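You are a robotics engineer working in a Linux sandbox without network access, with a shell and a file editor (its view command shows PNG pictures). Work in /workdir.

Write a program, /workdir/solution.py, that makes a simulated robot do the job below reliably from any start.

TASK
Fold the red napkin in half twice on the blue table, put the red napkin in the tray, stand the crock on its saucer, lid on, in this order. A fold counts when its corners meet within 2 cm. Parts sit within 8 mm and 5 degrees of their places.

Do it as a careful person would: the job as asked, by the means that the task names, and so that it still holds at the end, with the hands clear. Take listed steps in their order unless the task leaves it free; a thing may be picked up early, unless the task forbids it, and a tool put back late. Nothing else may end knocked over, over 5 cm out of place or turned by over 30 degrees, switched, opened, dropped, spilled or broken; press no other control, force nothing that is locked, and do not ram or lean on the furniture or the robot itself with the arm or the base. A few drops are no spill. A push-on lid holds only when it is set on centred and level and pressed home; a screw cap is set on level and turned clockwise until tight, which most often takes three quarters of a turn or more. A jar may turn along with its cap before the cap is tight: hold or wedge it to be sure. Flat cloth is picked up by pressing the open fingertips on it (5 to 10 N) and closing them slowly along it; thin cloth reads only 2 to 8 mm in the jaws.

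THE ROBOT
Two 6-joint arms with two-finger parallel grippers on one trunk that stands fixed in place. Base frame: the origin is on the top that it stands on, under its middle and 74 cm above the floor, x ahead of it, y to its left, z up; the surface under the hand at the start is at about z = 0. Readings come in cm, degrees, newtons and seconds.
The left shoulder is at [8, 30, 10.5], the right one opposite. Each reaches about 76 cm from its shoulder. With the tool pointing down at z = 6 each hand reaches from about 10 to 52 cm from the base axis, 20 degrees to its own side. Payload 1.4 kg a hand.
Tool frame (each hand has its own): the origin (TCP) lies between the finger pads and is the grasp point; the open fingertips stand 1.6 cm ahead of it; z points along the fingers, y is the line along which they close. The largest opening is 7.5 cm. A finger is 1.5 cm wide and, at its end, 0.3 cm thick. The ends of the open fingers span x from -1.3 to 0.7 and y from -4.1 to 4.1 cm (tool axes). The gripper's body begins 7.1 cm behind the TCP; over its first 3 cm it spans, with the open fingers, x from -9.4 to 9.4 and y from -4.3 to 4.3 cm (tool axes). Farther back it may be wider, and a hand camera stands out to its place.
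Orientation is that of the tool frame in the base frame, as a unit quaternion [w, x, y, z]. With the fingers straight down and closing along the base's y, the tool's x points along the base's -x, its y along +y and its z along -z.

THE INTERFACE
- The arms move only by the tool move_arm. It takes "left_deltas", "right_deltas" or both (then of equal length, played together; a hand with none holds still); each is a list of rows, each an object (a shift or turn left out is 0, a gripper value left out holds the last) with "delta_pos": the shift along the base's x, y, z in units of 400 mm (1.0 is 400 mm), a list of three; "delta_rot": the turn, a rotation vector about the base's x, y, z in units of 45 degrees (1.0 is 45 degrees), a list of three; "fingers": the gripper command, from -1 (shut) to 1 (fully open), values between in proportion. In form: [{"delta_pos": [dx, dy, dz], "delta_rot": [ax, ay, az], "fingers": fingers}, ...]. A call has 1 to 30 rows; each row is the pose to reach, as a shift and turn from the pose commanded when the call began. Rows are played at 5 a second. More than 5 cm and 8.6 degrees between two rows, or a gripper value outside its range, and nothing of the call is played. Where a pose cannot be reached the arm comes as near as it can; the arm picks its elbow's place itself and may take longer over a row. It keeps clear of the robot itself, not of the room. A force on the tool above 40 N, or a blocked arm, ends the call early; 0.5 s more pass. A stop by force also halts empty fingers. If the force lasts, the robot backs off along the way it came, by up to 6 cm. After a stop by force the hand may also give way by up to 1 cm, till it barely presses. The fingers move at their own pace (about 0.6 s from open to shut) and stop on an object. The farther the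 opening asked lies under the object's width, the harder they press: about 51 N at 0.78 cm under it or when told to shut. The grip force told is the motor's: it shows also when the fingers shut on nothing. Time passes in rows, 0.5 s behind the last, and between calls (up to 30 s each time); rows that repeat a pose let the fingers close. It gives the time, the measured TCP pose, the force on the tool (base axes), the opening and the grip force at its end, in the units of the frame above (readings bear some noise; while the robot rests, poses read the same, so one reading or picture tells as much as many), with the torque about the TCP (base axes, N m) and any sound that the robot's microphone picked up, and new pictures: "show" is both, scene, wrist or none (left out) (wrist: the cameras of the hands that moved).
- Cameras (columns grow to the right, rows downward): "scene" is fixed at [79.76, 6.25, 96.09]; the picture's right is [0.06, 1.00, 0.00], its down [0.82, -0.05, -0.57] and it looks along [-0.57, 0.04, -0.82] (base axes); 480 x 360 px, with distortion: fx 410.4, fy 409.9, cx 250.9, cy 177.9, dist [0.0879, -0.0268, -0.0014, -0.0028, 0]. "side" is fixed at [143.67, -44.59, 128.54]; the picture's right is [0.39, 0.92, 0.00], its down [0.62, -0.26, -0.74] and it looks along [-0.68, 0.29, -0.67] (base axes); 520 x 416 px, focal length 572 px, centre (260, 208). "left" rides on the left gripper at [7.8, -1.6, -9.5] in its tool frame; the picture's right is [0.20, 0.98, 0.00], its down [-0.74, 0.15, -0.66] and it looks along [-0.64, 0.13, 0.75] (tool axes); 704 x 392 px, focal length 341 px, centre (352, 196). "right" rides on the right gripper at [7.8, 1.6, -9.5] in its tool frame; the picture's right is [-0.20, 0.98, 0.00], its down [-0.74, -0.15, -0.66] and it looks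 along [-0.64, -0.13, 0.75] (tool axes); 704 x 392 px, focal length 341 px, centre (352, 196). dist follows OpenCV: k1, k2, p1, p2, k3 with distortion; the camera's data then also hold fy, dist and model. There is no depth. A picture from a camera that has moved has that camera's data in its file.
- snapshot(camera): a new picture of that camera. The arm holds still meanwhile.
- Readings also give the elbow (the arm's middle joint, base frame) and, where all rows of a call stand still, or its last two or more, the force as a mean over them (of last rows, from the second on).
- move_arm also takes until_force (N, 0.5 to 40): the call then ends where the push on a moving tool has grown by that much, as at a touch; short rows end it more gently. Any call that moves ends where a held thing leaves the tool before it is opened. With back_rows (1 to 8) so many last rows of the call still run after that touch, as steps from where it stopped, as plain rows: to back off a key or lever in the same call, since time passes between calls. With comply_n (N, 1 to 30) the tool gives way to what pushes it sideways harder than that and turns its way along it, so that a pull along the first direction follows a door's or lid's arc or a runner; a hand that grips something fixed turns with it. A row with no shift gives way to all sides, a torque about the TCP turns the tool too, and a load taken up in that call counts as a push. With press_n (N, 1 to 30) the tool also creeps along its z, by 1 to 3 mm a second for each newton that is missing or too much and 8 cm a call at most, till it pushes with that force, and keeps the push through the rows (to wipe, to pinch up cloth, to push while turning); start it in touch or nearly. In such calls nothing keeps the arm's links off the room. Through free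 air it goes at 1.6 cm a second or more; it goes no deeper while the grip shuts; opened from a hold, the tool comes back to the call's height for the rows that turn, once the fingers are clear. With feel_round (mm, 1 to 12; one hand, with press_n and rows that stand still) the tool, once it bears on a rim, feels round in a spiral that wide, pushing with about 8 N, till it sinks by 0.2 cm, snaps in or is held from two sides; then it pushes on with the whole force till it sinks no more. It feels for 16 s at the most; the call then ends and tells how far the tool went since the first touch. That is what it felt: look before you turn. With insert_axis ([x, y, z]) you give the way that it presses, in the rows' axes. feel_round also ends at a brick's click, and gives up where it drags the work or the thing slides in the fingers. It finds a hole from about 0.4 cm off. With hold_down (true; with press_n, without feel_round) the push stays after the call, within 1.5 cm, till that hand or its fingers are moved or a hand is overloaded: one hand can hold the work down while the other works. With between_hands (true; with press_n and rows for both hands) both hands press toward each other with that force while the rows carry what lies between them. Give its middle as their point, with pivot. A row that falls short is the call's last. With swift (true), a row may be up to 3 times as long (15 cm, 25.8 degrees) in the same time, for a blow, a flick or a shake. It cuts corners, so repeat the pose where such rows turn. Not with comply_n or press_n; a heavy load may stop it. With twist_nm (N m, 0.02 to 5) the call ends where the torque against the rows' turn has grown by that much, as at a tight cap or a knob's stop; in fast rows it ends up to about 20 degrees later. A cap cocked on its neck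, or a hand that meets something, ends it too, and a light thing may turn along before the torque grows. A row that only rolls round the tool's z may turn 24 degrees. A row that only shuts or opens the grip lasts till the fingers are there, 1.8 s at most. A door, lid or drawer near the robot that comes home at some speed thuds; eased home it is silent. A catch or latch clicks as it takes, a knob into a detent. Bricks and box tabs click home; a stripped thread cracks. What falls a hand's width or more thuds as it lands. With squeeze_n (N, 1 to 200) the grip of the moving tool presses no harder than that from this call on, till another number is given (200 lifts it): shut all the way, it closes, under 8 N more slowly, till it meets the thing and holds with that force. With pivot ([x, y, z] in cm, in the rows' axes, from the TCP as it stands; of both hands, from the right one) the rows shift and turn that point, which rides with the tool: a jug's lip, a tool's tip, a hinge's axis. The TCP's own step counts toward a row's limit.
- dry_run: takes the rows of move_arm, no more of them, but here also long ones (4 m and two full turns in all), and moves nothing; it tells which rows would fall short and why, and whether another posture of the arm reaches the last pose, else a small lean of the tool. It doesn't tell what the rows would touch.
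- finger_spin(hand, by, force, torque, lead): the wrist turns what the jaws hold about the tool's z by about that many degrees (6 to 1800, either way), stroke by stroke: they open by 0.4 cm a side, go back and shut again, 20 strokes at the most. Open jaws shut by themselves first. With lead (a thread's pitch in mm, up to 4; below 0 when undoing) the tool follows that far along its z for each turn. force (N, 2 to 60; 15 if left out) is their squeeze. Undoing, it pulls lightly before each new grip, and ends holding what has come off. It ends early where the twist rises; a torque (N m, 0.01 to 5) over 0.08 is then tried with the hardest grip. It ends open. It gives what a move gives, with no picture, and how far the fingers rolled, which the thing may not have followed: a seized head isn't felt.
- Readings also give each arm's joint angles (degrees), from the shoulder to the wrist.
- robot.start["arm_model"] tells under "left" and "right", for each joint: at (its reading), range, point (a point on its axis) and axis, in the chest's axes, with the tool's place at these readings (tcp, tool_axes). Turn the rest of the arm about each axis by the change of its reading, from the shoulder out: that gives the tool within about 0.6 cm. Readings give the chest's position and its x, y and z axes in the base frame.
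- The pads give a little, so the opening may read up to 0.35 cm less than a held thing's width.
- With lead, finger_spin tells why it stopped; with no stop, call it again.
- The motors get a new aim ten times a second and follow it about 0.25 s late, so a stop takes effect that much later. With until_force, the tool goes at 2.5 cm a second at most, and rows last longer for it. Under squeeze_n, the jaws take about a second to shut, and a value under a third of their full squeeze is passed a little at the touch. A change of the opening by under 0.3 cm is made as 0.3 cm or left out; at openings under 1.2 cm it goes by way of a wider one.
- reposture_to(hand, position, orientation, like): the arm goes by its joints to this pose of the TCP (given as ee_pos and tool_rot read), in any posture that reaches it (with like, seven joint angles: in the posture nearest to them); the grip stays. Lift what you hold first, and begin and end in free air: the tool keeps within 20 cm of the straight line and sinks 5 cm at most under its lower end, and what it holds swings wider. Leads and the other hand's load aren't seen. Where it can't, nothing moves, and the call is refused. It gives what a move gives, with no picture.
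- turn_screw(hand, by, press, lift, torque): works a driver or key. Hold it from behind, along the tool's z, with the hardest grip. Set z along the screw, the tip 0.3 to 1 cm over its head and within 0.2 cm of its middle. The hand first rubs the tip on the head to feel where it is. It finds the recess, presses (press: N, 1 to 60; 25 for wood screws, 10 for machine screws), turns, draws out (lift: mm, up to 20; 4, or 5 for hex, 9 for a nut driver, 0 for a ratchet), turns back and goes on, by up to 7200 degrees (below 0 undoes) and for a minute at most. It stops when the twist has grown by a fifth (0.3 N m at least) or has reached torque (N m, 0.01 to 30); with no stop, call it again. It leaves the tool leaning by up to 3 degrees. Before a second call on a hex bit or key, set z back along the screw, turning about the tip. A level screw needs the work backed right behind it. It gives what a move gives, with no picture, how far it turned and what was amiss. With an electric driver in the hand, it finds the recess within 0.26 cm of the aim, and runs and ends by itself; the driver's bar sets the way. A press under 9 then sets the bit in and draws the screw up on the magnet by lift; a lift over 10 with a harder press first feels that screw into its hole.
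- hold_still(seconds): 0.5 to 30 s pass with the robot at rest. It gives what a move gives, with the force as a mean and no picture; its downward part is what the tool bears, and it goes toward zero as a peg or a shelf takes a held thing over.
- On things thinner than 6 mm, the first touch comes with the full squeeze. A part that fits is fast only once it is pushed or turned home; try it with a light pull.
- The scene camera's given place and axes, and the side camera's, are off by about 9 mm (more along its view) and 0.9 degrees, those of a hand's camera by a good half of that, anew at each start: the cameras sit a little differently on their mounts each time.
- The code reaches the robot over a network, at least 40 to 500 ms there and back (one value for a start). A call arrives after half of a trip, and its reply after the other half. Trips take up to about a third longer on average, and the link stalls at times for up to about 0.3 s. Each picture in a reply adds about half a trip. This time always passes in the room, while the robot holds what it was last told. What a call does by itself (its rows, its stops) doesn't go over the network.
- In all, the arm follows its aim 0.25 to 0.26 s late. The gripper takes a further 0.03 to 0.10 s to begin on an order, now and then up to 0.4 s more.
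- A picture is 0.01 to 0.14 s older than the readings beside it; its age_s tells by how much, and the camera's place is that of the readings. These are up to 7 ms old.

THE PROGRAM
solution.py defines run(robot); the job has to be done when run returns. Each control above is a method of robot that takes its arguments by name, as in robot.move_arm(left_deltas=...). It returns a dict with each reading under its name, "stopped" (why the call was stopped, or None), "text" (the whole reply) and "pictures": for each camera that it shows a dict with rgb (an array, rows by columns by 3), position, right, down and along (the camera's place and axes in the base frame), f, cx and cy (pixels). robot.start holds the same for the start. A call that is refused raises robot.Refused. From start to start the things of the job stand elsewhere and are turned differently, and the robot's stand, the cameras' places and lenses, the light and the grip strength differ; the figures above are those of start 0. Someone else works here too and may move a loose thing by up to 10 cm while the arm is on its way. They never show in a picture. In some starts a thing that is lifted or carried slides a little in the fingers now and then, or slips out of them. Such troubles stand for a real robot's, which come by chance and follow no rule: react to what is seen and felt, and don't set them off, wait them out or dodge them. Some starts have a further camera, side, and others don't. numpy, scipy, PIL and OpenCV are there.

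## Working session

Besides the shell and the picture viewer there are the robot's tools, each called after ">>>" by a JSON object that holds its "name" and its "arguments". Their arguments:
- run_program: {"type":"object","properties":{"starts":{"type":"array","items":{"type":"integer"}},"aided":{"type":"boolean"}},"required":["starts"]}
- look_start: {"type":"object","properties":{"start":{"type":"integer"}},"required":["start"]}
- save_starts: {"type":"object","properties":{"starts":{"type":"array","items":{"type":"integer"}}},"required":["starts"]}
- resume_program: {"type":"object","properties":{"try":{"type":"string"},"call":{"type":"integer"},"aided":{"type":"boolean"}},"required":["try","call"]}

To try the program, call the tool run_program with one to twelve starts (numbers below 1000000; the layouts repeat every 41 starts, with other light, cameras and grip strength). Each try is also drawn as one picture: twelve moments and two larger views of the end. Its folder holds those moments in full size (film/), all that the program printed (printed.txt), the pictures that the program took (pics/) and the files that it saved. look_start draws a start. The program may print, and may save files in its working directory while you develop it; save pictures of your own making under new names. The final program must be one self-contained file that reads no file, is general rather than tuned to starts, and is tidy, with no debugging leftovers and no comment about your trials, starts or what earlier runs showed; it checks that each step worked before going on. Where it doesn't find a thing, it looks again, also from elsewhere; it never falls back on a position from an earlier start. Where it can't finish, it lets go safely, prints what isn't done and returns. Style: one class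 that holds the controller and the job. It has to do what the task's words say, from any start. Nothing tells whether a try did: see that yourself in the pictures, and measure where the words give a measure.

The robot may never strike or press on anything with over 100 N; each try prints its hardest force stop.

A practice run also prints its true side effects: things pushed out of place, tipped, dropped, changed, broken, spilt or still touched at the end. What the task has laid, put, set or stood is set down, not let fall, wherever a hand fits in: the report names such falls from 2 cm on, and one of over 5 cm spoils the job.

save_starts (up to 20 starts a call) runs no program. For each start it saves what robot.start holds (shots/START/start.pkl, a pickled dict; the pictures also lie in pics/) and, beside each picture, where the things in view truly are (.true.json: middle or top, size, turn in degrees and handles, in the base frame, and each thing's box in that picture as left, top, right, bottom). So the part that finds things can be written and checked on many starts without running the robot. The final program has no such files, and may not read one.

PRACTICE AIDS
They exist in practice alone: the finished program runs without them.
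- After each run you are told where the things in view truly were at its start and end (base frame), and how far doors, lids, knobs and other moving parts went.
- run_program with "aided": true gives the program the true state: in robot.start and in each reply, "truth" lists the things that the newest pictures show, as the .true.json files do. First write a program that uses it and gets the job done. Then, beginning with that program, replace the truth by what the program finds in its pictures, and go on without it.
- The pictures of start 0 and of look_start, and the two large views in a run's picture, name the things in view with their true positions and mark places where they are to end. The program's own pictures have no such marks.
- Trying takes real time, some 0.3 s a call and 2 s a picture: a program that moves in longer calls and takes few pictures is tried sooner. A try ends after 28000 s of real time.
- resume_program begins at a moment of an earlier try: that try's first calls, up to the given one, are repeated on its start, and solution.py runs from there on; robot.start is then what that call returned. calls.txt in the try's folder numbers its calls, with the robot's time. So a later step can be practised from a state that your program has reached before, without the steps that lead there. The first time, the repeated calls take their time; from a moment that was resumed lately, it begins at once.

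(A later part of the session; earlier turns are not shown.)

```bash
cd /workdir; cat dev/p3_cloth.py dev/p4_base.py
```

```text
# ---------------------------------------------------------------- the napkin

SIDE = 31.4
CELL, CELLS = 0.25, 320  # the grid on which the napkin is mapped
FAR, NEAR = (0, 3), (1, 2)  # the left and the right corner of a side
Shape = namedtuple("Shape", "cells rim area")  # the napkin as it lies, seen from above
Grip = namedtuple("Grip", "point turn way")  # where and how the fingers are set down, and the way into the cloth


def table_top(views):
    """The coarse map of how far each point lies inside the blue table's edge."""
    votes = sum(overhead(v, ("table",), 0)[0] * (1 if v["name"] in HANDS else 0.2) for v in views)
    blue = cv2.morphologyEx((votes > 0.9).astype(np.uint8), cv2.MORPH_OPEN, np.ones((9, 9), np.uint8))
    count, labels, stats, _ = cv2.connectedComponentsWithStats(blue)
    cells = np.argwhere(labels == 1 + stats[1:, cv2.CC_STAT_AREA].argmax())[:, ::-1]
    top = cv2.fillConvexPoly(np.zeros_like(blue), cv2.convexHull(cells.astype(np.int32)), 1)
    return cv2.distanceTransform(top, cv2.DIST_L2, 3) * MAP_STEP - 1


def distance_to(name, place, xy):
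    """Level distance from points to a rigid thing; negative inside it."""
    if name in RIMS:
        return np.linalg.norm(xy - place[:2], axis=-1) - SIZES[name][0]
    local = np.abs((xy - place[:2]) @ turn(UP, place[2])[:2, :2]) - TRAY[0] - vec(1, -1) * place[3]
    return np.linalg.norm(np.maximum(local, 0), axis=-1) + np.minimum(local.max(-1), 0)


def cloth_evidence(view, points, hidden):
    """For a grid of points: how well the picture shows them, and whether as napkin or as bare table."""
    uv, depth = project(view, points)
    sight = view["at"] - points
    far = np.linalg.norm(sight, axis=2)
    t = sample(view["tints"], uv)
    seen = (sample(view["free"], uv) > 0) & (depth > 3) & (sight[..., 2] > 0.45 * far)
    for x, y, z, radius in hidden:
        along = np.clip(((vec(x, y, z) - points) * sight).sum(2) / far ** 2, 0, 1)
        seen &= np.linalg.norm(points + along[..., None] * sight - vec(x, y, z), axis=2) > radius
    warmth = t[..., 0] - t[..., 1]
    red = (sample(view["is"]["red"], uv) > 0.5) & seen
    red = cv2.morphologyEx(red.astype(np.uint8), cv2.MORPH_OPEN, np.ones((2, 2), np.uint8))
    near_red = cv2.distanceTransform(1 - red, cv2.DIST_L2, 3) * CELL < 1.9
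    cloth = seen & ((red > 0) | near_red & (warmth > 0.2) & (t[..., 1] > -0.36) & (t[..., 2] > -1.5))
    bare = seen & ~cloth & (t[..., 2] > -1.0)
    quality = view["f"] / far * (sight[..., 2] / far) ** 2
    return quality * cloth, quality * bare


def silhouette(cloth, bare):
    """Mask of the largest patch where the evidence speaks for the napkin."""
    square = np.ones((3, 3), np.uint8)
    mask = cv2.morphologyEx((cloth > bare).astype(np.uint8), cv2.MORPH_CLOSE, square)
    mask = cv2.morphologyEx(ndimage.binary_fill_holes(mask).astype(np.uint8), cv2.MORPH_OPEN, square)
    count, labels, stats, _ = cv2.connectedComponentsWithStats(cv2.dilate(mask, square))
    return mask * (labels == 1 + stats[1:, cv2.CC_STAT_AREA].argmax()) if count > 1 else mask


def shape_of(xy, mask):
    contours = cv2.findContours(mask, cv2.RETR_EXTERNAL, cv2.CHAIN_APPROX_NONE)[0]
    return Shape(xy[mask > 0], xy[0, 0] + CELL * np.vstack(contours)[:, 0, ::-1], mask.sum() * CELL ** 2)


def pointed(shape):
    """How far each point of the outline juts out: 0 on a straight edge and 1 at a square corner."""
    around = spatial.cKDTree(shape.cells).query_ball_point(shape.rim, 4.0, return_length=True) * CELL ** 2
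    return np.clip(2 - around / (4 * math.pi), 0, 1)


def inward(shape, point):
    """The way from a point of the outline into the cloth."""
    return unit(shape.cells[np.linalg.norm(shape.cells - point, axis=1) < 5].mean(0) - point)


def nearest(points, point):
    return points[np.linalg.norm(points - point, axis=1).argmin()]


def corners(shape, ahead):
    """Corners of the four straight sides that fit the outline: far left, near left, near right, far right."""
    rim = shape.rim
    box = cv2.boxPoints(cv2.minAreaRect(rim.astype(np.float32))).astype(float)
    for reach in (2.5, 1.2, 0.7):
        lines = []
        for a, b in zip(box, np.roll(box, -1, 0)):
            along = unit(b - a)
            s, off = (rim - a) @ along, (rim - a) @ (-along[1], along[0])
            used = (s > 1) & (s < np.linalg.norm(b - a) - 1) & (np.abs(off) < reach)
            if used.sum() > 12:
                fit = cv2.fitLine(rim[used].astype(np.float32), cv2.DIST_L1, 0, 0.01, 0.01)[:, 0].astype(float)
                if abs(fit[:2] @ along) > 0.95:
                    along, a = fit[:2], fit[2:]
            normal = vec(-along[1], along[0])
            normal *= np.sign(normal @ (a - box.mean(0)))
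            lines.append([*normal, normal @ a + CELL / 2])
        lines = np.array(lines)
        box = np.array([np.linalg.lstsq(lines[[k - 1, k], :2], lines[[k - 1, k], 2], rcond=None)[0] for k in range(4)])
    box = box[np.argsort([heading(c - box.mean(0)) for c in box])]
    return np.roll(box, -np.argmax([unit(box[k] - box[(k + 1) % 4]) @ ahead[:2] for k in range(4)]), 0)


def sides(box):
    """Lengths of the left, near, right and far side."""
    return np.linalg.norm(box - np.roll(box, -1, 0), axis=1)


def blunt(shape, box):
    """How far the cloth falls short of each corner."""
    return np.array([np.linalg.norm(nearest(shape.rim, c) - c) for c in box])


def ragged(rim, box):
    """How far points of the outline stray from the four sides."""
    polygon = box.astype(np.float32)
    return np.percentile([abs(cv2.pointPolygonTest(polygon, (float(x), float(y)), True)) for x, y in rim], 98)


def diagonal(box, k):
    """The way from a corner into the cloth."""
    return unit(unit(box[k - 1] - box[k]) + unit(box[(k + 1) % 4] - box[k]))


def border(box):
    """Points along the four sides."""
    return np.linspace(box, np.roll(box, -1, 0), 8, endpoint=False).reshape(-1, 2)


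def square_to(ends, way):
    """The direction of the side between two corners, and the one square to it that is nearest a way."""
    along = unit(ends[0] - ends[1])
    return np.array([along, unit(way - (way @ along) * along)])


# ---------------------------------------------------------------- controller and job

class Unfinished(Exception):
    """A step of the job could not be done."""


REST = {"left": vec(20, -15, 65, 80, 0, 0), "right": vec(-20, -15, 65, 80, 0, 0)}
SWEEP = [vec(az, -10, 65, 82, 28 * way, 105 * way) for az, way in ((-10, -1), (30, 1), (70, -1), (-30, 1), (20, 0), (85, 1))]
HOME = joints("left", vec(39, 30, 11), DOWN)  # the posture at which the tool's place reads true
SPREAD = np.r_[0.4, 0.4, 0.4, 2.3, 1.3, 2.2, np.full(3, 0.38), np.full(3, 0.35), np.full(3, 0.17)]


class Job:
    def __init__(self, robot):
        self.robot = robot
        self.state = robot.start
        self.errors = {h: np.zeros(15) for h in HANDS}
        self.errors.update(scene=np.zeros(6), side=np.zeros(6))
        self.aim = {h: self.reading(h) for h in HANDS}
        self.jaws = {h: 7.5 for h in HANDS}
        self.adrift = set()  # hands whose aim is known only roughly, since a row fell short
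        self.holding = set()  # hands that have pinched the napkin and not let it go
        self.places = {}
        self.disturbed = False  # whether a thing has been moved since room for the napkin was chosen
        self.loose = None  # where the open corner of the folded napkin lies
        self.lookouts = {}
        self.blues = {}  # of each camera, the bluest colour in each of its pictures

    # ------------------------------------------------------------ moving

    def reading(self, hand):
        return vec(*self.state[hand + "_ee_pos"]), from_quat(self.state[hand + "_tool_rot"])

    def angles(self, hand):
        return joints(hand, *self.reading(hand))

    def pose(self, hand):
        return self.true(hand, self.angles(hand))

    def shift(self, hand, e):
        return forward(hand, HOME)[0] - forward(hand, HOME + e[:6])[0] + e[12:]

    def true(self, hand, q, errors=None):
        """Where the tool truly is at these readings; the errors are of joints, camera mount and tool."""
        e = self.errors[hand] if errors is None else errors
        p, R = forward(hand, q + e[:6])
        return p + self.shift(hand, e), R

    def width(self, hand):
        return self.state[hand + "_width"]

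    def posture(self, hand, p, R):
        """Joint readings that truly put the tool at p, turned as nearly to R as the arm reaches; or None."""
        offsets = self.errors[hand][:6]
        p = p - self.shift(hand, self.errors[hand])
        axis = np.cross(vec(*(p[:2] - BASE[hand]), 0), UP)
        for extra in sorted(np.arange(-70, 125, 1.5), key=abs):
            leaning = turn(axis, extra) @ R
            q = joints(hand, p, leaning)
            for _ in range(3):
                if abs(q[5]) > 113:
                    leaning = turn(leaning[:, 2], math.copysign(112, q[5]) - q[5]) @ leaning
                    q = joints(hand, p, leaning)
            if slack(q - offsets) > 0 and unhindered(hand, q):
                return q - offsets
        return None

    def command(self, hand, p, R):
        q = self.posture(hand, p, R)
        if q is None:
            raise Unfinished("a place is out of reach")
        return q

    def exactly(self, hand, p, R, margin=1.0):
        """The arm's balls if it reaches this very pose, else None."""
        q = joints(hand, p - self.shift(hand, self.errors[hand]), R)
        if slack(q - self.errors[hand][:6]) > margin and unhindered(hand, q):
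            return body(hand, q)
        return None

    def leeway(self, poses):
        """The least shift along x that brings all of these (hand, place, turn) into reach."""
        for x in sorted(np.arange(-15, 15.1, 1.5), key=lambda x: abs(x - 0.1)):
            if all(self.posture(hand, p + (x, 0, 0), R) is not None for hand, p, R in poses):
                return vec(x, 0, 0)
        raise Unfinished("a place is out of reach")

    def within_reach(self, hand, p, R):
        """This pose of an empty hand, shifted along x as far as need be, or else with the tool upright."""
        try:
            return p + self.leeway([(hand, p, R)]), R
        except Unfinished:
            R = tool(heading(p[:2] - BASE[hand]))
            return p + self.leeway([(hand, p, R)]), R

    def play(self, tracks, jaws=None, rest=0, **options):
        """Send each hand through its joint angles, a row each; jaws gives openings in cm, one or one a row."""
        count = max(len(t) for t in tracks.values()) + rest
        for first in range(0, count, 30):
            rows, aim, widths = {}, {}, {}
            for hand, track in tracks.items():
                p0, R0 = self.aim[hand]
                opening = np.broadcast_to((jaws or {}).get(hand, self.jaws[hand]), count)
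                rows[hand + "_deltas"] = []
                for k in range(first, min(count, first + 30)):
                    p, R = aim[hand] = forward(hand, track[min(k, len(track) - 1)])
                    widths[hand] = float(opening[k])
                    rows[hand + "_deltas"].append({"delta_pos": ((p - p0) / 40).tolist(),
                                                   "delta_rot": (rotvec(R @ R0.T) / 45).tolist(),
                                                   "fingers": min(1.0, widths[hand] / 3.75 - 1)})
            try:
                self.state = self.robot.move_arm(**rows, **options)
            except self.robot.Refused as refusal:
                raise Unfinished(f"a move was refused ({refusal})") from refusal
            self.aim.update(aim)
            self.jaws.update(widths)
            if self.state["stopped"] or "out of reach" in self.state["text"]:
                for hand in tracks:
                    if self.state["stopped"] or "short by 0.0 cm" not in self.state["text"]:
                        self.aim[hand] = self.reading(hand)
                    else:
                        self.aim[hand] = self.aim[hand][0], self.reading(hand)[1]
                if not self.state["stopped"]:
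                    self.adrift.update(tracks)
                return False
        return True

    def thin(self, routes, step):
        """Rows along finely sampled joint routes, none longer than step cm or the matching turn."""
        def resampled(route, marks, way):
            return np.array([np.interp(marks, way, joint) for joint in np.transpose(route)]).T
        routes = {h: resampled(r, np.arange(2 * len(r) - 1) / 2, range(len(r))) for h, r in routes.items()}
        lengths = []
        for hand, route in routes.items():
            poses = [forward(hand, q) for q in route]
            lengths.append([max(np.linalg.norm(b[0] - a[0]) / step,
                                np.linalg.norm(rotvec(b[1] @ a[1].T)) / max(7.5, 1.65 * step))
                            for a, b in zip(poses, poses[1:])])
        way = np.r_[0, np.cumsum(np.max(lengths, axis=0) + 1e-6)]
        marks = np.linspace(0, way[-1], math.ceil(way[-1]) + 1)[1:]
        return {h: resampled(r, marks, way) for h, r in routes.items()}

    def aimed(self, hand):
        return joints(hand, *self.aim[hand])

    def route(self, hand, goal):
        """Joint angles on the way to these, with the hand kept up."""
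        route = np.linspace(self.aimed(hand), goal, 21)
        floor = min(forward(hand, route[0])[0][2], forward(hand, goal)[0][2], 14)
        for q in route[1:-1]:
            while forward(hand, q)[0][2] < floor and q[1] > -30:
                q[1] -= 1
        return route

    def swing(self, goals, jaws=None, step=8.0, **options):
        """Go by the joints to these angles, with empty hands; by way of their rest if the arms would come close."""
        left, right = (self.route(h, goals.get(h, self.aimed(h)))[2:-2:2] for h in HANDS)
        idle = [h for h in HANDS if h not in self.holding]
        if idle and min(gap(body("left", a), body("right", b)) for a, b in zip(left, right)) < APART - 1:
            self.play(self.thin({h: self.route(h, REST[h]) for h in idle}, step), swift=True)
        return self.play(self.thin({h: self.route(h, q) for h, q in goals.items()}, step), jaws, swift=step > 4.6, **options)

    def rest(self, *hands):
        """Take empty hands out of the way."""
        if any(np.abs(self.aimed(h) - REST[h]).max() > 0.1 for h in hands):
            self.swing({h: REST[h] for h in hands})
        for hand in self.adrift.intersection(hands):
            p, R = self.aim[hand] = forward(hand, REST[hand])
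            self.state = self.robot.reposture_to(hand=hand, position=p.tolist(), orientation=to_quat(R),
                                                 like=self.state[hand + "_joint angles"])
            self.adrift.remove(hand)

    def glide(self, ways, jaws=None, step=4.0, **options):
        """Take each hand in straight lines through its list of true poses."""
        routes = {}
        for hand, way in ways.items():
            way = [self.true(hand, self.aimed(hand))] + list(way)
            route = [self.aimed(hand)]
            for (p0, R0), (p1, R1) in zip(way, way[1:]):
                spin = rotvec(R1 @ R0.T)
                for s in np.linspace(0, 1, 9)[1:]:
                    R = Rotation.from_rotvec(spin * s, degrees=True).as_matrix() @ R0
                    q = self.posture(hand, p0 + (p1 - p0) * s, R)
                    route.append(route[-1] if q is None else q)
            routes[hand] = route
        return self.play(self.thin(routes, step), jaws, **options)

    def settle(self, goals, within=0.15, tries=3):
        """Take out what the soft joints lag behind these true poses."""
        for _ in range(tries):
            tracks = {}
            for hand, (p, R) in goals.items():
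                q = self.posture(hand, p, R)
                if q is not None and np.linalg.norm(self.pose(hand)[0] - p) > within:
                    tracks[hand] = [self.aimed(hand) + np.clip(q - self.angles(hand), -2, 2)]
                    tracks[hand][0][3] = min(tracks[hand][0][3], 87.0)
            if not tracks or not self.play(tracks):
                break

    def hold(self, jaws, rows=1, **options):
        return self.play({h: [self.aimed(h)] * rows for h in jaws}, jaws, **options)

    # ------------------------------------------------------------ seeing

    def placed(self, view, errors=None):
        """The view with its camera where it truly was."""
        e = self.errors[view["name"]] if errors is None else errors
        if view["name"] in HANDS:
            p, R = self.true(view["name"], view["q"], e)
            at, axes = self.mount(view["name"], e)
            return dict(view, at=p + R @ at, axes=axes @ R.T)
        spin = Rotation.from_rotvec(e[3:], degrees=True).as_matrix()
        return dict(view, at=view["given"][0] + e[:3], axes=view["given"][1] @ spin.T)

    def mount(self, hand, errors=None):
        e = self.errors[hand] if errors is None else errors
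        return CAMERA_AT[hand] + e[6:9], CAMERA_AXES[hand] @ Rotation.from_rotvec(e[9:12], degrees=True).as_matrix().T

    def view(self, name, picture):
        rgb = np.asarray(picture["rgb"])
        smooth = cv2.GaussianBlur(rgb.astype(np.float32), (0, 0), 0.8)
        view = {"name": name, "rgb": rgb, "f": picture["f"], "fy": picture.get("fy", picture["f"]),
                "cx": picture["cx"], "cy": picture["cy"], "dist": picture.get("dist"),
                "given": (vec(*picture["position"]), np.array([picture["right"], picture["down"], picture["along"]])),
                "colours": log_colours(rgb), "warm": smooth[..., 0] - smooth[..., 2], "free": np.ones(rgb.shape[:2], np.uint8)}
        self.blues.setdefault(name, []).append(bluest(view["colours"]))
        self.paint(view)
        if name in HANDS:
            view["q"], view["width"] = self.angles(name), self.width(name)
            view["free"] = unhidden(*self.mount(name), view["width"], 7 if self.errors[name].any() else 20)
        return self.placed(view)

    def paint(self, view):
        """Tell the materials in a picture by comparison with the table, the bluest thing in its camera's first pictures."""
        seen, known = bluest(view["colours"]), max(self.blues[view["name"]][:5], key=blueness)
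        view["tints"] = view["colours"] - (seen if abs(blueness(seen - known)) < 0.1 else known)
        view["is"] = materials(view["tints"])

    def look(self, name):
        return self.view(name, self.robot.snapshot(camera=name)["pictures"][name])

    def lookout_table(self, hand):
        """Random postures at base angle 0 from which the hand camera looks downward."""
        if hand not in self.lookouts:
            rng = np.random.default_rng(0)
            rows = []
            for q in rng.uniform([0, -28, 32, 55, -55, -112], [0, 65, 125, 82, 55, 112], (4000, 6)):
                p, R = forward(hand, q)
                at, axes = p + R @ CAMERA_AT[hand], CAMERA_AXES[hand] @ R.T
                if p[2] > 13 and at[2] > 17 and axes[2, 2] < -0.45 and p[0] > 16:
                    rows.append((q, at - vec(*BASE[hand], 0), axes, p[2]))
            self.lookouts[hand] = [np.array(column) for column in zip(*rows)]
        return self.lookouts[hand]

    def lookout(self, hand, points, width, unlike=(), other=None, above=13):
        """Joint angles from which the hand camera shows these points best."""
        qs, at, axes, height = self.lookout_table(hand)
        free = unhidden(*self.mount(hand), width, 18)
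        free[:14], free[-14:], free[:, :14], free[:, -14:] = 0, 0, 0, 0
        local = points[::1 + len(points) // 24] - vec(*BASE[hand], 0)
        ranked = []
        for az in np.clip(heading(local.mean(0)) + np.arange(-30, 31, 10), -95, 95):
            sight = (local @ turn(UP, az))[None] - at[:, None]
            d = sight @ axes.transpose(0, 2, 1)
            uv = (vec(352, 196) + 340.7 * d[..., :2] / np.maximum(d[..., 2:], 0.5)).astype(int)
            seen = free[np.clip(uv[..., 1], 0, 391), np.clip(uv[..., 0], 0, 703)]
            far = np.linalg.norm(sight, axis=2)
            merit = (seen * np.minimum(1, 30 / far) * (sight[..., 2] / far) ** 2).mean(1) * seen.mean(1) ** 2
            q = qs + vec(az, 0, 0, 0, 0, 0)
            score = merit * np.exp(-np.abs(q - self.aimed(hand)).max(1) / 400) * (height > above)
            for used in unlike:
                score = score * step_up(np.abs(q - used).max(1), 0, 110)
            order = np.argsort(-score)
            ranked += [(score[i], q[i]) for i in np.r_[order[:40], order[40:600:8]]]
        others = body(OTHER[hand], self.aimed(OTHER[hand]) if other is None else other)
        for score, q in sorted(ranked, key=lambda r: -r[0]):
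            way = np.linspace(q, self.aimed(hand), 7)[:5]
            if all(gap(body(hand, on_way), others) > APART + 1 and unhindered(hand, on_way) for on_way in way):
                return q - self.errors[hand][:6]
        return REST[hand]

    # ------------------------------------------------------------ finding the things, and the arms' errors

    def visit(self, goals, width=7.5):
        """Pictures from the hand cameras at these joint angles."""
        self.swing(goals, {h: width for h in goals}, step=9.0, rest=1)
        return [self.look(h) for h in goals]

    def find_things(self, views):
        taken = []
        for name, room in (("tray", 15), ("saucer", 8), ("lid", 7), ("crock", 7), ("napkin", 0)):
            self.places[name] = spot(views, name, taken)
            if self.places[name] is not None:
                taken.append((self.places[name], room))
        return len(taken) == 5

    def survey(self):
        """Find every thing, and fit the errors of joints and cameras to the things' outlines."""
        views = [self.view(n, p) for n, p in self.state["pictures"].items()]
        self.glide({h: [(self.pose(h)[0] + 5 * UP, turn(self.pose(h)[1][:, 1], -15) @ self.pose(h)[1])] for h in HANDS})
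        for k, posture in enumerate(SWEEP):
            views += self.visit({h: posture * MIRROR[h] for h in HANDS})
            if k in (1, 2):
                views += [self.look(n) for n in ("scene", "side") if n in self.robot.start["pictures"]]
            for view in views if k else ():
                self.paint(view)
            if k and self.find_things(views):
                break
        else:
            raise Unfinished("not found: " + ", ".join(n for n, p in self.places.items() if p is None))
        self.calibrate(views, (30, 14, 7))
        used = {h: [v["q"] for v in views if v["name"] == h] for h in HANDS}
        for k in range(4):
            goals = {}
            for hand in HANDS:
                near = sorted(STUFF, key=lambda n: np.linalg.norm(self.places[n][:2] - BASE[hand]))
                near = [n for n in near if np.linalg.norm(self.places[n][:2] - BASE[hand]) < 48] or near[:1]
                name = near[k % len(near)]
                goals[hand] = self.lookout(hand, outline(name, self.places[name])[::4], 7.5, used[hand][1:],
                                           goals.get(OTHER[hand], REST[OTHER[hand]]))
                used[hand].append(goals[hand])
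            views += self.visit(goals)
        self.calibrate(views, (14, 7, 4))
        self.inside = table_top([self.placed(v) for v in views])

    def spotted(self, views, name):
        """A thing's rough place in these pictures, away from the other things; or None."""
        others = [n for n in STUFF if n != name and name != "napkin"]
        return spot(views, name, [(self.places[n], 15 if n == "tray" else 4) for n in others])

    def search(self, name):
        """Look round the table for a thing whose place is not known any more."""
        self.rest(*HANDS)
        views = [self.look("scene")]
        for posture in SWEEP:
            views += self.visit({h: posture * MIRROR[h] for h in HANDS}, 0.0)
            found = self.spotted(views, name)
            if found is not None:
                self.places[name] = found
                return
        raise Unfinished(f"the {name} is not to be seen")

    def watch(self, view, names=STUFF):
        """Follow the rigid things that a picture of the scene shows away from their places; which they are."""
        moved = []
        for name in names:
            found = measure([view], name, self.places[name])
            rough = self.spotted([view], name) if found is None else None
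            found = found if rough is None else measure([view], name, rough)
            if found is not None and 1.5 < np.linalg.norm((found - self.places[name])[:2]) < 13:
                self.places[name] = found
                moved.append(name)
        self.disturbed |= bool(moved)
        return moved

    def calibrate(self, views, reaches):
        """Least squares over the errors of arms and cameras and the places of the rigid things."""
        names = list(self.errors) + list(STUFF)
        value = lambda n: self.errors[n] if n in self.errors else self.places[n]
        ends = np.cumsum([len(value(n)) for n in names])
        part = {n: np.arange(end - len(value(n)), end) for n, end in zip(names, ends)}
        x = np.concatenate([value(n) for n in names])
        mean, spread = x.copy(), np.full(len(x), 3.0)
        for n in self.errors:
            mean[part[n]], spread[part[n]] = 0, SPREAD if n in HANDS else 0.6
        spread[[part[n][2] for n in RIMS]] = 0.01
        tips = {(h, side): [] for h in HANDS for side in (-1, 1)}
        for view in views:
            if view["name"] in HANDS and view["width"] > 7.3:
                for side, uv in view.setdefault("tips", fingertips(view)).items():
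                    tips[view["name"], side].append(uv)

        def tip_misfit(hand, side, uv):
            def misfit(x):
                at, axes = self.mount(hand, x[part[hand]])
                return (project(dict(HAND_LENS, at=at, axes=axes), tip_point(side, 7.5))[0] - uv) / 1.2
            return misfit, part[hand][6:12], 99.0, 1.0

        def rim_misfit(view, reach):
            now = self.placed(view, x[part[view["name"]]])
            seen = {n: rim_edges(now, n, x[part[n]], reach if view["name"] in HANDS else reach / 2) for n in STUFF}
            seen = {n: s for n, s in seen.items() if len(s[0]) > 7}

            def misfit(x):
                now = self.placed(view, x[part[view["name"]]])
                return np.concatenate([((project(now, outline(n, x[part[n]])[k])[0] - uv) * normal).sum(1)
                                       for n, (k, uv, normal) in seen.items()])
            count = sum(len(s[0]) for s in seen.values())
            noise = 1.5 if view["name"] in HANDS else 0.7
            return misfit, np.concatenate([part[n] for n in [view["name"], *seen]]), reach / 3, \
                min(1, 10 / count) / noise ** 2 if count else 0

        for reach in reaches:
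            terms = [tip_misfit(h, side, np.median(uv, axis=0)) for (h, side), uv in tips.items() if uv]
            terms += [t for t in (rim_misfit(v, reach) for v in views) if t[3]]
            slopes = [np.transpose([(f(x + 0.01 * (np.arange(len(x)) == i)) - f(x)) * 100 for i in used])
                      for f, used, _, _ in terms]
            for _ in range(6):
                H, g = np.diag(spread ** -2), (x - mean) / spread ** 2
                for (f, used, scale, weight), J in zip(terms, slopes):
                    r = f(x)
                    w = weight / (1 + (r / scale) ** 2)
                    H[np.ix_(used, used)] += J.T @ (J * w[:, None])
                    g[used] += J.T @ (w * r)
                x = x - np.linalg.solve(H, g)
        for n in names:
            value(n)[:] = x[part[n]]
```

```bash
cd /workdir; cat dev/p5_spread.py
```

```text
    # ------------------------------------------------------------ room on the table

    def clearance(self, xy, things=STUFF):
        """Level distance from points to the nearest of these things or part of the robot's stand."""
        gaps = [distance_to(n, self.places[n], xy) for n in things] + [np.linalg.norm(xy, axis=-1) - 6]
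        for hand in HANDS:
            local = np.abs(xy - BASE[hand]) - (4.5, 10)
            gaps.append(np.linalg.norm(np.maximum(local, 0), axis=-1) + np.minimum(local.max(-1), 0))
        return np.min(gaps, axis=0)

    def crockery(self):
        """The crock and the lid as balls."""
        return np.array([[*self.places["crock"][:2], 2, 6.5], [*self.places["lid"][:2], 0, 4.5]])

    def room(self, things):
        """The coarse map's points, and their distance from these things and the table's edge."""
        xy = plane(MAP_ORIGIN, MAP_STEP, MAP_SHAPE, 0)[..., :2]
        room = np.minimum(self.clearance(xy, things), self.inside + 1.5)
        return xy, np.where((self.inside > -1) & (xy[..., 0] > 0), room, -50).astype(np.float32)

    def margin(self, xy):
        """How far the outermost of these points lies inside the table's edge."""
        return sample(self.inside, (np.reshape(xy, (-1, 2)) - MAP_ORIGIN)[:, ::-1] / MAP_STEP + 0.5, -1).min()

    def best_zone(self, things):
        """Merit, middle and turn of the best square among these things on which to lay the napkin out."""
        xy, room = self.room(things)
        grid = (np.indices((91, 91)) - 45.0).transpose(1, 2, 0) * MAP_STEP
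        best = (-np.inf,)
        for angle in range(-50, 51, 5):
            axes = turn(UP, angle)[:2, :2]
            score = cv2.erode(room, (np.abs(grid @ axes).max(2) <= SIDE / 2).astype(np.uint8))
            score = np.minimum(score, 4) + 2 * np.minimum(score, 0)
            for hand, side in zip(HANDS, (1, -1)):
                near, far = (np.linalg.norm(xy + axes @ (u, 14 * side) - BASE[hand], axis=2) for u in (-14, 14))
                score = score - 0.1 * np.maximum(far - 46, 0) - 0.7 * np.maximum(np.maximum(near, far) - 57, 0)
                score = score - 0.25 * np.maximum(18 - near, 0)
                arm = xy + axes @ (-14, 14 * side) - BASE[hand]
                along = np.clip(-(arm @ BASE[hand]) / (arm ** 2).sum(2).clip(1), 0, 1)
                score = score - 0.4 * np.maximum(16 - np.linalg.norm(BASE[hand] + along[..., None] * arm, axis=2), 0)
            best = max(best, (score.max() - abs(angle) / 15, *xy[np.unravel_index(score.argmax(), score.shape)], angle))
        return best

    def plan_zone(self):
        """Choose that square; the things that have to make way for it."""
        options = []
        for movable in ((), ("lid",), ("crock",), ("lid", "crock")):
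            merit, *zone = self.best_zone([n for n in STUFF if n not in movable])
            options.append((merit - 4 * len(movable), zone, movable))
            if max(options)[0] > 3 - 4 * max(1, len(movable)):
                break
        merit, zone, movable = max(options)
        self.middle, self.axes = vec(*zone[:2], 0), turn(UP, zone[2])
        self.near = min(HANDS, key=lambda h: np.linalg.norm(self.middle[:2] - BASE[h]))
        self.far = OTHER[self.near]
        return movable

    def at(self, ahead, aside, z, hand):
        """A point given from the middle of that square; aside counts toward this hand's side."""
        return self.middle + self.axes @ vec(ahead, aside if hand == "left" else -aside, z)

    # ------------------------------------------------------------ handling cloth

    def hidden(self, camera):
        """Balls of the arms that stand between a camera and the table."""
        return [ball for h in HANDS for ball in body(h, self.angles(h) + self.errors[h][:6])[:6 if h == camera else None]
                if h != camera or ball[2] < 15]

    def map_napkin(self, hands, guess, matters=None, sharp=3.2):
        """Picture the napkin, which should lie about a ring of points, till its outline is known where it matters."""
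        points = plane(guess.mean(0)[:2] - CELL * CELLS / 2, CELL, (CELLS, CELLS), guess[0, 2])
        evidence = np.zeros((2, CELLS, CELLS))
        used = {h: [] for h in hands}
        wanted = guess
        for k in range(4):
            hand = min(hands, key=lambda h: np.linalg.norm(wanted.mean(0)[:2] - BASE[h]) + 12 * len(used[h]))
            used[hand].append(self.lookout(hand, wanted, 0.0, used[hand]))
            views = self.visit({hand: used[hand][-1]}, 0.0)
            if not k:
                views.append(self.look("scene"))
                self.watch(views[-1])
            for view in views:
                evidence = np.maximum(evidence, cloth_evidence(view, points, self.hidden(view["name"])))
            mask = silhouette(*evidence)
            if mask.sum() * CELL ** 2 > 30:
                edge = cv2.morphologyEx(mask, cv2.MORPH_GRADIENT, np.ones((7, 7), np.uint8)) > 0
                wanted = points[edge & (evidence.max(0) < sharp)]
                wanted = wanted[matters(wanted[:, :2])] if matters else wanted
                if len(wanted) < 40:
                    break
        if mask.sum() * CELL ** 2 <= 30:
            raise Unfinished("the napkin is not to be seen")
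        self.places["napkin"] = points[mask > 0].mean(0)
        return shape_of(points[..., :2], mask)

    def stance(self, hand, point, across, opening, other=None, askew=90, roll=0, overhang=-0.3, slant=(0, 0)):
        """The tool's turn for a pinch at a point, closing as nearly along a direction as it can; or None."""
        others = body(OTHER[hand], self.aimed(OTHER[hand]) if other is None else other)
        options = []
        for step in range(0, 360, 10):
            yaw, off = heading(across) + 90 + step, abs(wrap(step, 180))
            fingers = point + np.outer((-1, 1), turn(UP, yaw)[:2, 1]) * opening / 2
            rim = distance_to("tray", self.places["tray"], fingers)
            room = min(self.clearance(fingers, RIMS).min() - 1, self.margin(fingers) + overhang, max(rim.min() - 0.9, -rim.max() - 1.8))
            cost = off / 20 + abs(wrap(yaw - heading(point - BASE[hand]) - roll)) / 100 + 3 * max(0, 1.0 - room)
            if off <= askew and room > 0.3:
                options += [(cost + abs(lean - turn(UP, yaw)[:2, 0] @ slant) / 15, yaw, lean) for lean in range(-30, 41, 5)]
        for cost, yaw, lean in sorted(options):
            R = tool(yaw, lean)
            low, high = (self.exactly(hand, vec(*point, z) - 1.6 * R[:, 2], R) for z in (-1, 4))
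            if low is not None and high is not None and gap(low, others) > APART and gap(low[6:-1], self.crockery()) > 0.5:
                return R
        return None

    def edge_grip(self, hand, edge, way, opening, layers=1, **options):
        """The grip with one finger on the cloth and one on the table beside its edge; or None."""
        point = edge + opening / 4 * way
        R = self.stance(hand, point, way, opening, **options)
        return None if R is None else Grip(point, dipped(R, -6.5 * (layers + 2 * math.hypot(*R[:2, 2])) / opening * way), way)

    def both(self, grip):
        """Grips for the two hands at once, by a function of a hand and the other's posture; or None."""
        grips, other = {}, REST[self.near]
        for hand in (self.far, self.near):
            grips[hand] = grip(hand, other)
            if grips[hand] is None:
                return None
            other = self.command(hand, vec(*grips[hand].point, 1.5), grips[hand].turn)
        return grips

    def nudge(self, shifts, step=2.5, **options):
        """Shift the hands' aims, keeping what settle() has made up for."""
        ways = {}
        for hand, shift in shifts.items():
            p, R = self.true(hand, self.aimed(hand))
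            ways[hand] = [(p + shift, R)]
        return self.glide(ways, step=step, **options)

    def tip(self, hand):
        p, R = self.pose(hand)
        return p + 1.6 * R[:, 2]

    def level(self, xy):
        """Height of what lies under a point: the table or the tray's floor."""
        return 0.6 if distance_to("tray", self.places["tray"], xy[:2]) < 0 else 0.0

    def press(self, grips, opening, within=0.3):
        """Set the fingertips down at each hand's point and turn, and press; how far they were sent below the touch."""
        # A leaning finger touches with its edge and slides ahead; the arm gives, which raises the finger farther from its base.
        touch = {h: vec(*(xy - 1.5 * R[:2, 2]), self.level(xy) + 0.5 * abs(R[2, 0])) for h, (xy, R, _) in grips.items()}
        turns = {h: dipped(R, 1.1 * unit(xy - BASE[h])) for h, (xy, R, _) in grips.items()}
        above = lambda z: {h: (touch[h] + z * UP - 1.6 * R[:, 2], R) for h, R in turns.items()}
        self.swing({h: self.command(h, *self.within_reach(h, *pose)) for h, pose in above(9).items()}, {h: opening for h in grips})
        self.glide({h: [pose] for h, pose in above(2.5).items()}, step=3.0)
        self.settle(above(2.5), within, tries=2)
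        if any(np.linalg.norm((self.tip(h) - touch[h])[:2]) > 1.2 for h in grips):
            self.nudge({h: 7 * UP for h in grips})
            raise Unfinished("a hand did not get to the napkin")
        depth = {h: 0.3 + 0.024 * np.linalg.norm(grip.point - BASE[h]) for h, grip in grips.items()}
        self.nudge({h: (touch[h][2] - depth[h] - self.tip(h)[2]) * UP for h in grips}, step=0.8)
        more = {h: min(0.7, (10 - self.state[h + "_force"][2]) / 8) for h in grips if self.state[h + "_force"][2] < 7}
        if more:
            self.nudge({h: -d * UP for h, d in more.items()})
        return {h: d + more.get(h, 0) for h, d in depth.items()}

    def slide(self, grips, widths, share=0.5):
        """Take the pressed fingers through these openings while the one farther into the cloth stays; where that one is."""
        tracks, spots = {}, {}
        for hand, grip in grips.items():
            p, R = self.true(hand, self.aimed(hand))
            inner = R[:, 1] * np.sign(R[:2, 1] @ grip.way) * (1, 1, 0)
            spots[hand] = self.tip(hand) + self.jaws[hand] / 2 * inner
            q, tracks[hand] = self.aimed(hand), []
            for width in widths:
                ahead = self.posture(hand, p + share * (self.jaws[hand] - width) * inner, R)
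                q = q if ahead is None or np.abs(ahead - q).max() > 6.5 else ahead
                tracks[hand].append(q)
        self.play(tracks, {h: widths for h in grips})
        return spots

    def pinch(self, grips, opening, within=0.3):
        """Press the open fingertips on the cloth, shut them slowly and lift a little; where the cloth was taken."""
        depth = self.press(grips, opening, within)
        self.holding.update(grips)
        spots = self.slide(grips, np.r_[np.linspace(opening, 1.3, math.ceil((opening - 1.3) / 1.1) + 1)[1:], 0, 0, 0])
        self.nudge({h: vec(*grip.way, 2.5 + depth[h]) for h, grip in grips.items()})
        return spots

    def holds(self, hand):
        return self.jaws[hand] == 0 and self.width(hand) > 0.04

    def let_go(self, hands, opening=4.0):
        """Open, draw the fingers back and make sure that no cloth has stayed on them."""
        low = {h: self.pose(h) for h in hands}
        ways = {h: [(p - 4 * R[:, 2] + z * UP, R) for z in (0, 5)] for h, (p, R) in low.items()}
        self.holding.difference_update(hands)
        for attempt in range(4):
            self.hold({h: opening for h in hands})
            self.glide({h: [self.within_reach(h, *pose) for pose in ways[h]] for h in hands}, step=3.0)
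            self.hold({h: 0 for h in hands})
            hands = [h for h in hands if self.holds(h)]
            if not hands:
                return
            self.glide({h: [(low[h][0] + UP, low[h][1])] for h in hands}, step=3.0)
            opening = (1.5, 7.5, 4.0, 4.0)[attempt]
        raise Unfinished("the napkin clings to a finger")

    def carry(self, ways, step=4.0, rest=0):
        """Take the fingertips that hold the napkin through these points, each with the tool's turn if the arm reaches so."""
        poses = {h: [] for h in ways}
        for stop in zip(*ways.values()):
            shift = self.leeway([(h, p - 1.6 * R[:, 2], R) for h, (p, R) in zip(ways, stop)])
            for hand, (p, R) in zip(ways, stop):
                R = self.true(hand, self.command(hand, p + shift - 1.6 * R[:, 2], R))[1]
                poses[hand].append((p + shift - 1.6 * R[:, 2], R))
        self.glide(poses, step=step, rest=rest)
        if self.state["stopped"] or not all(map(self.holds, ways)):
            raise Unfinished("the napkin slipped out of the fingers")

    def radial(self, hand, p, lean=15):
        return tool(heading(p[:2] - BASE[hand]), lean)

    def put_down(self):
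        """Lower whatever the hands may still hold of the napkin onto the table, and clear them."""
        hands = sorted(self.holding)
        idle = [h for h in HANDS if h not in hands]
        if idle:
            self.nudge({h: max(0.1, 10 - self.tip(h)[2]) * UP for h in idle})
            self.rest(*idle)
        if hands:
            if max(self.tip(h)[2] for h in hands) > 7:
                ends = {h: self.at(-5, 11, 3, h) for h in hands}
                self.glide({h: [(p + 1.6 * UP, self.radial(h, p))] for h, p in ends.items()})
            self.let_go(hands)

    # ------------------------------------------------------------ laying the napkin out

    def take(self, hand, shape, merit, inset=0.0, **options):
        """Pinch the napkin at, or so far inside, the best tip of its outline that can be got at; where it is held."""
        for opening, layers in ((4.0, 1), (5.0, 1.8), (6.0, 2.5), (4.5, 0.7)):
            score = merit(shape.rim) + 6 * pointed(shape)
            for _ in range(12):
                tip = shape.rim[score.argmax()]
                way = inward(shape, tip)
                grip = self.edge_grip(hand, tip + inset * way, way, opening, 0 if inset else layers, **options)
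                if grip:
                    break
                score[np.linalg.norm(shape.rim - tip, axis=1) < 3] -= 100
            else:
                break
            spot = self.pinch({hand: grip}, opening)[hand]
            if self.width(hand) > 0.11:
                return spot
            self.let_go([hand])
            shape = self.map_napkin([hand], ring(tip, 8, 0.3), lambda xy: np.linalg.norm(xy - tip, axis=1) < 9)
        raise Unfinished("the napkin could not be pinched")

    def stretch(self, middle, turns, span):
        """Draw the hands apart until the cloth between them is taut; the span at which it is."""
        while True:
            self.carry({h: [(middle + self.axes[:, 1] * side * span / 2, turns[h])] for h, side in zip(HANDS, (1, -1))}, rest=1)
            got = (self.tip("left") - self.tip("right")) @ self.axes[:, 1]
            if span - got > 2.5 or span > 39.5:
                return got
            span += 4.5

    def lay_out(self, square=False):
        """Lift the napkin with both hands and lay it on the table toward the robot.

        If they hold two neighbouring corners squarely, the tools turn with the cloth, so that its edge stays straight.
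        """
        def pair(ahead, z, span):
            edge = max(12, span / 2)
            return {self.far: self.at(ahead, edge, z, self.far), self.near: self.at(ahead, edge - span, z, self.far)}

        def turns(slope):
            if not square:
                return {h: self.radial(h, self.at(-5, 12, 0, h)) for h in HANDS}
            down, across = turn(self.axes[:, 1], slope) @ self.axes[:, 0], {h: self.middle - self.at(0, 1, 0, h) for h in HANDS}
            return {h: aligned(sense[h] * (across[h] - down), -UP) for h in HANDS}

        def through(*stops, **options):
            self.carry({h: [(pair(ahead, z, span)[h], turns(slope)[h]) for ahead, z, slope in stops] for h in HANDS}, **options)
        tips = {h: self.tip(h) for h in HANDS}
        sense = {h: np.sign(self.pose(h)[1][:, 0] @ (tips[OTHER[h]] - tips[h])) for h in HANDS}
        span = np.linalg.norm((tips["left"] - tips["right"])[:2])
        raised = pair(4, 33, span - 2)
        self.carry({h: [(vec(*(0.96 * tips[h] + 0.04 * tips[OTHER[h]])[:2], 16), self.pose(h)[1]), (raised[h], turns(90)[h])]
                    for h in HANDS})
        span = self.stretch(sum(raised.values()) / 2, turns(90), span + 2) + 0.3
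        deep, low = (29, 1.5) if span < 33 else (25, 3.5)
        first, last = deep - 5, -13.5
        while np.linalg.norm(pair(first, 0, span)[self.far][:2] - BASE[self.far]) > 71:
            first -= 1
        last += max(0, self.leeway([(h, p + 1.6 * UP, turns(0)[h]) for h, p in pair(last, low, span).items()])[0])
        through((first, deep + 3, 90), rest=3)
        # Unless it is to stay, the far side is drawn in further, to where it is easily pinched.
        rise = 0 if square else 2 * max(0, last + deep - 11)
        through((first - 3, deep - 1, 80), (last + 9, 8 + rise / 2, 40), (last, low + rise, 0), (last, low, 0), step=3.0)

    def lift_heap(self, hand, shape):
        """Take the napkin by a part that sticks out or, if it is folded, by its top layer, and let it hang."""
        def merit(rim):
            cramped = 3 * np.maximum(4 - np.abs(self.clearance(rim)), 0)
            reach = np.linalg.norm(rim - BASE[hand], axis=1)
            return np.linalg.norm(rim - rim.mean(0), axis=1) - cramped - np.maximum(np.abs(reach - 36) - 16, 0)
        self.rest(OTHER[hand])
        loose, self.loose = self.loose, None
        if loose is None:
            here = self.take(hand, shape, merit)
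        else:
            here = self.take(hand, shape, lambda rim: -np.linalg.norm(rim - loose, axis=1), inset=2.8)
        self.carry({hand: [(vec(*(0.8 * here + 0.2 * self.middle)[:2], 30), self.radial(hand, here))]})

    def draw_out(self, shape):
        """Let the heap hang from one hand and trail it on the table; the other hand takes the corner that hung lowest."""
        near, far = self.near, self.far
        if np.linalg.norm(shape.rim - BASE[near], axis=1).min() > 50:
            self.lift_heap(far, shape)
            self.carry({far: [(p, self.radial(far, self.middle)) for p in (self.at(0, 12, 42, far), self.at(0, -3, 4, far))]})
            self.let_go([far])
            self.rest(far)
            shape = self.map_napkin([near], ring(self.middle, 12, 0.3))
        self.lift_heap(near, shape)
        top, end = self.at(2, 24, 40, far), self.at(-4, -20, 9, far)
        self.carry({near: [(p, self.radial(near, top)) for p in (self.at(2, 10, 45, far), top)]}, rest=3)
        self.carry({near: [(end, tool(0.6 * heading(top - end) + 0.4 * heading(end[:2] - BASE[near]), 25))]})
        way = unit((top - end)[:2])
        shape = self.map_napkin([far], ring(self.at(0, 5, 0, far), 9, 0.3), lambda xy: (xy - end[:2]) @ way > 12)
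        self.take(far, shape, lambda rim: rim @ way)

    def take_next(self, shape, way):
        """With the free hand take the corner, one side's length from the held one, that lies farthest along a way."""
        held = self.tip(self.far)[:2]

        def merit(rim):
            return rim @ way - 3 * np.maximum(np.abs(np.linalg.norm(rim - held, axis=1) - 26.5) - 5, 0)
        self.take(self.near, shape, merit)

    def side_corners(self, shape, ks):
        """The tips of the outline at two corners, if they are a side's length apart with straight cloth between; else None."""
        box = corners(shape, self.axes[:, 0])
        a, b = box[list(ks)]
        along = unit(a - b)
        edge = shape.rim[np.abs((shape.rim - a) @ (-along[1], along[0])) < 8]
        if abs(np.linalg.norm(a - b) - SIDE) < 2.5 and blunt(shape, (a, b)).max() < 2.8 and ragged(edge, box) < 2 and shape.area > 550:
            return {"left": nearest(shape.rim, a), "right": nearest(shape.rim, b)}
        return None

    def open_out(self):
        """Lay the napkin out from both hands, going from corner to corner till it hangs by one of its sides."""
        ahead = self.axes[:2, 0]
        for again in (True, True, True, False):
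            self.lay_out()
            self.let_go([self.near])
            held = self.tip(self.far)[:2]
            shape = self.map_napkin([self.near], ring(self.at(6, 0, 0, self.far), 15, 0.3), lambda xy: (xy - held) @ ahead > 10)
            if not again or self.side_corners(shape, FAR):
                break
            self.take_next(shape, ahead)
        self.let_go([self.far])

    def side_grips(self, shape, tips):
        """Grips on two neighbouring corners, rolled so that the tools can turn with the cloth; or None."""
        return self.both(lambda h, other: self.edge_grip(h, tips[h], inward(shape, tips[h]), self.OPENING,
                                                         other=other, askew=50, roll=self.roll(h)))

    def roll(self, hand):
        return math.copysign(90, (self.at(0, 14, 0, hand)[:2] - BASE[hand]) @ self.axes[:2, 1])

    def take_side(self, grips):
        """Take two neighbouring corners, one with each hand; where they are held."""
        spots = self.pinch(grips, self.OPENING, within=0.2)
        for hand in [h for h in HANDS if self.width(h) <= 0.11]:
            self.let_go([hand])
            point = grips[hand].point
            shape = self.map_napkin([hand], ring(point, 8, 0.3), lambda xy: np.linalg.norm(xy - point, axis=1) < 9)
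            spots[hand] = self.take(hand, shape, lambda rim: -np.linalg.norm(rim - point, axis=1), roll=self.roll(hand))
        return spots

    def stroke(self, grips):
        """One finger of each hand holds the cloth down while the other slides out toward its edge."""
        self.rest(*[h for h in HANDS if h not in grips])
        depth = self.press(grips, 1.3)
        self.slide(grips, np.linspace(1.3, 7.0, 6)[1:], share=0.65)
        self.nudge({h: (6 + depth[h]) * UP for h in grips})

    def smooth(self, box, ks):
        """Stroke these corners flat, two at once if the hands reach."""
        def grip(hand, k, other):
            corner = box[k] + 0.7 * diagonal(box, k)
            for angle in (0, 20, -20, 40, -40):
                way = turn(UP, angle)[:2, :2] @ diagonal(box, k)
                R = self.stance(hand, corner + 0.5 * way, way, 6.0, other, askew=10, overhang=9)
                if R is not None and self.margin(corner + 3.3 * way) > 0.8:
                    return Grip(corner + 3.5 * way, dipped(R, 1.8 * way), way)
            return None
        grips = len(ks) == 2 and self.both(lambda h, other: grip(h, ks[HANDS.index(h)], other))
        if grips:
            return self.stroke(grips)
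        for k in ks:
            for hand in sorted(HANDS, key=lambda h: abs(np.linalg.norm(box[k] - BASE[h]) - 36)):
                found = grip(hand, k, REST[OTHER[hand]])
                if found:
                    self.stroke({hand: found})
                    break

    def lies_flat(self, shape, box):
        return np.abs(sides(box) - SIDE).max() < 1.5 and blunt(shape, box).max() < 2.6 and ragged(shape.rim, box) < 1.6

    def spread(self):
        """Lay the napkin out flat; the grips for its first fold."""
        guess, order, strokes = ring(self.places["napkin"], 11, 0.3), [FAR, NEAR], 0
        for _ in range(16):
            shape = self.map_napkin(HANDS, guess)
            if self.disturbed:
                self.make_room()
                continue
            box, guess = corners(shape, self.axes[:, 0]), ring(self.middle, 19, 0.3)
            halving = self.lies_flat(shape, box) and self.halving_grips(box)
            if halving:
                curled = blunt(shape, box) > (1.0, 1.4, 9)[strokes]
                if not curled.any():
                    return halving
                for ks in (FAR, NEAR):
                    self.smooth(box, [k for k in ks if curled[k]])
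                strokes += 1
                continue
            strokes = 0
            tips = {ks: self.side_corners(shape, ks) for ks in order}
            grips = {ks: tips[ks] and self.side_grips(shape, tips[ks]) for ks in order}
            if any(grips.values()):
                order.sort(key=lambda ks: not grips[ks])
                self.take_side(grips[order[0]])
                self.lay_out(square=True)
                self.let_go(HANDS, 3.0)
                order.reverse()
                continue
            if shape.area > 650:
                across = unit((self.at(0, -1, 0, self.far) - self.middle)[:2])
                self.rest(self.near)
                self.take(self.far, shape, lambda rim: rim @ (0.5 * self.axes[:2, 0] - across))
                self.take_next(shape, across)
            else:
                self.draw_out(shape)
            self.open_out()
            order = [FAR, NEAR]
        raise Unfinished("the napkin would not lie flat")
```

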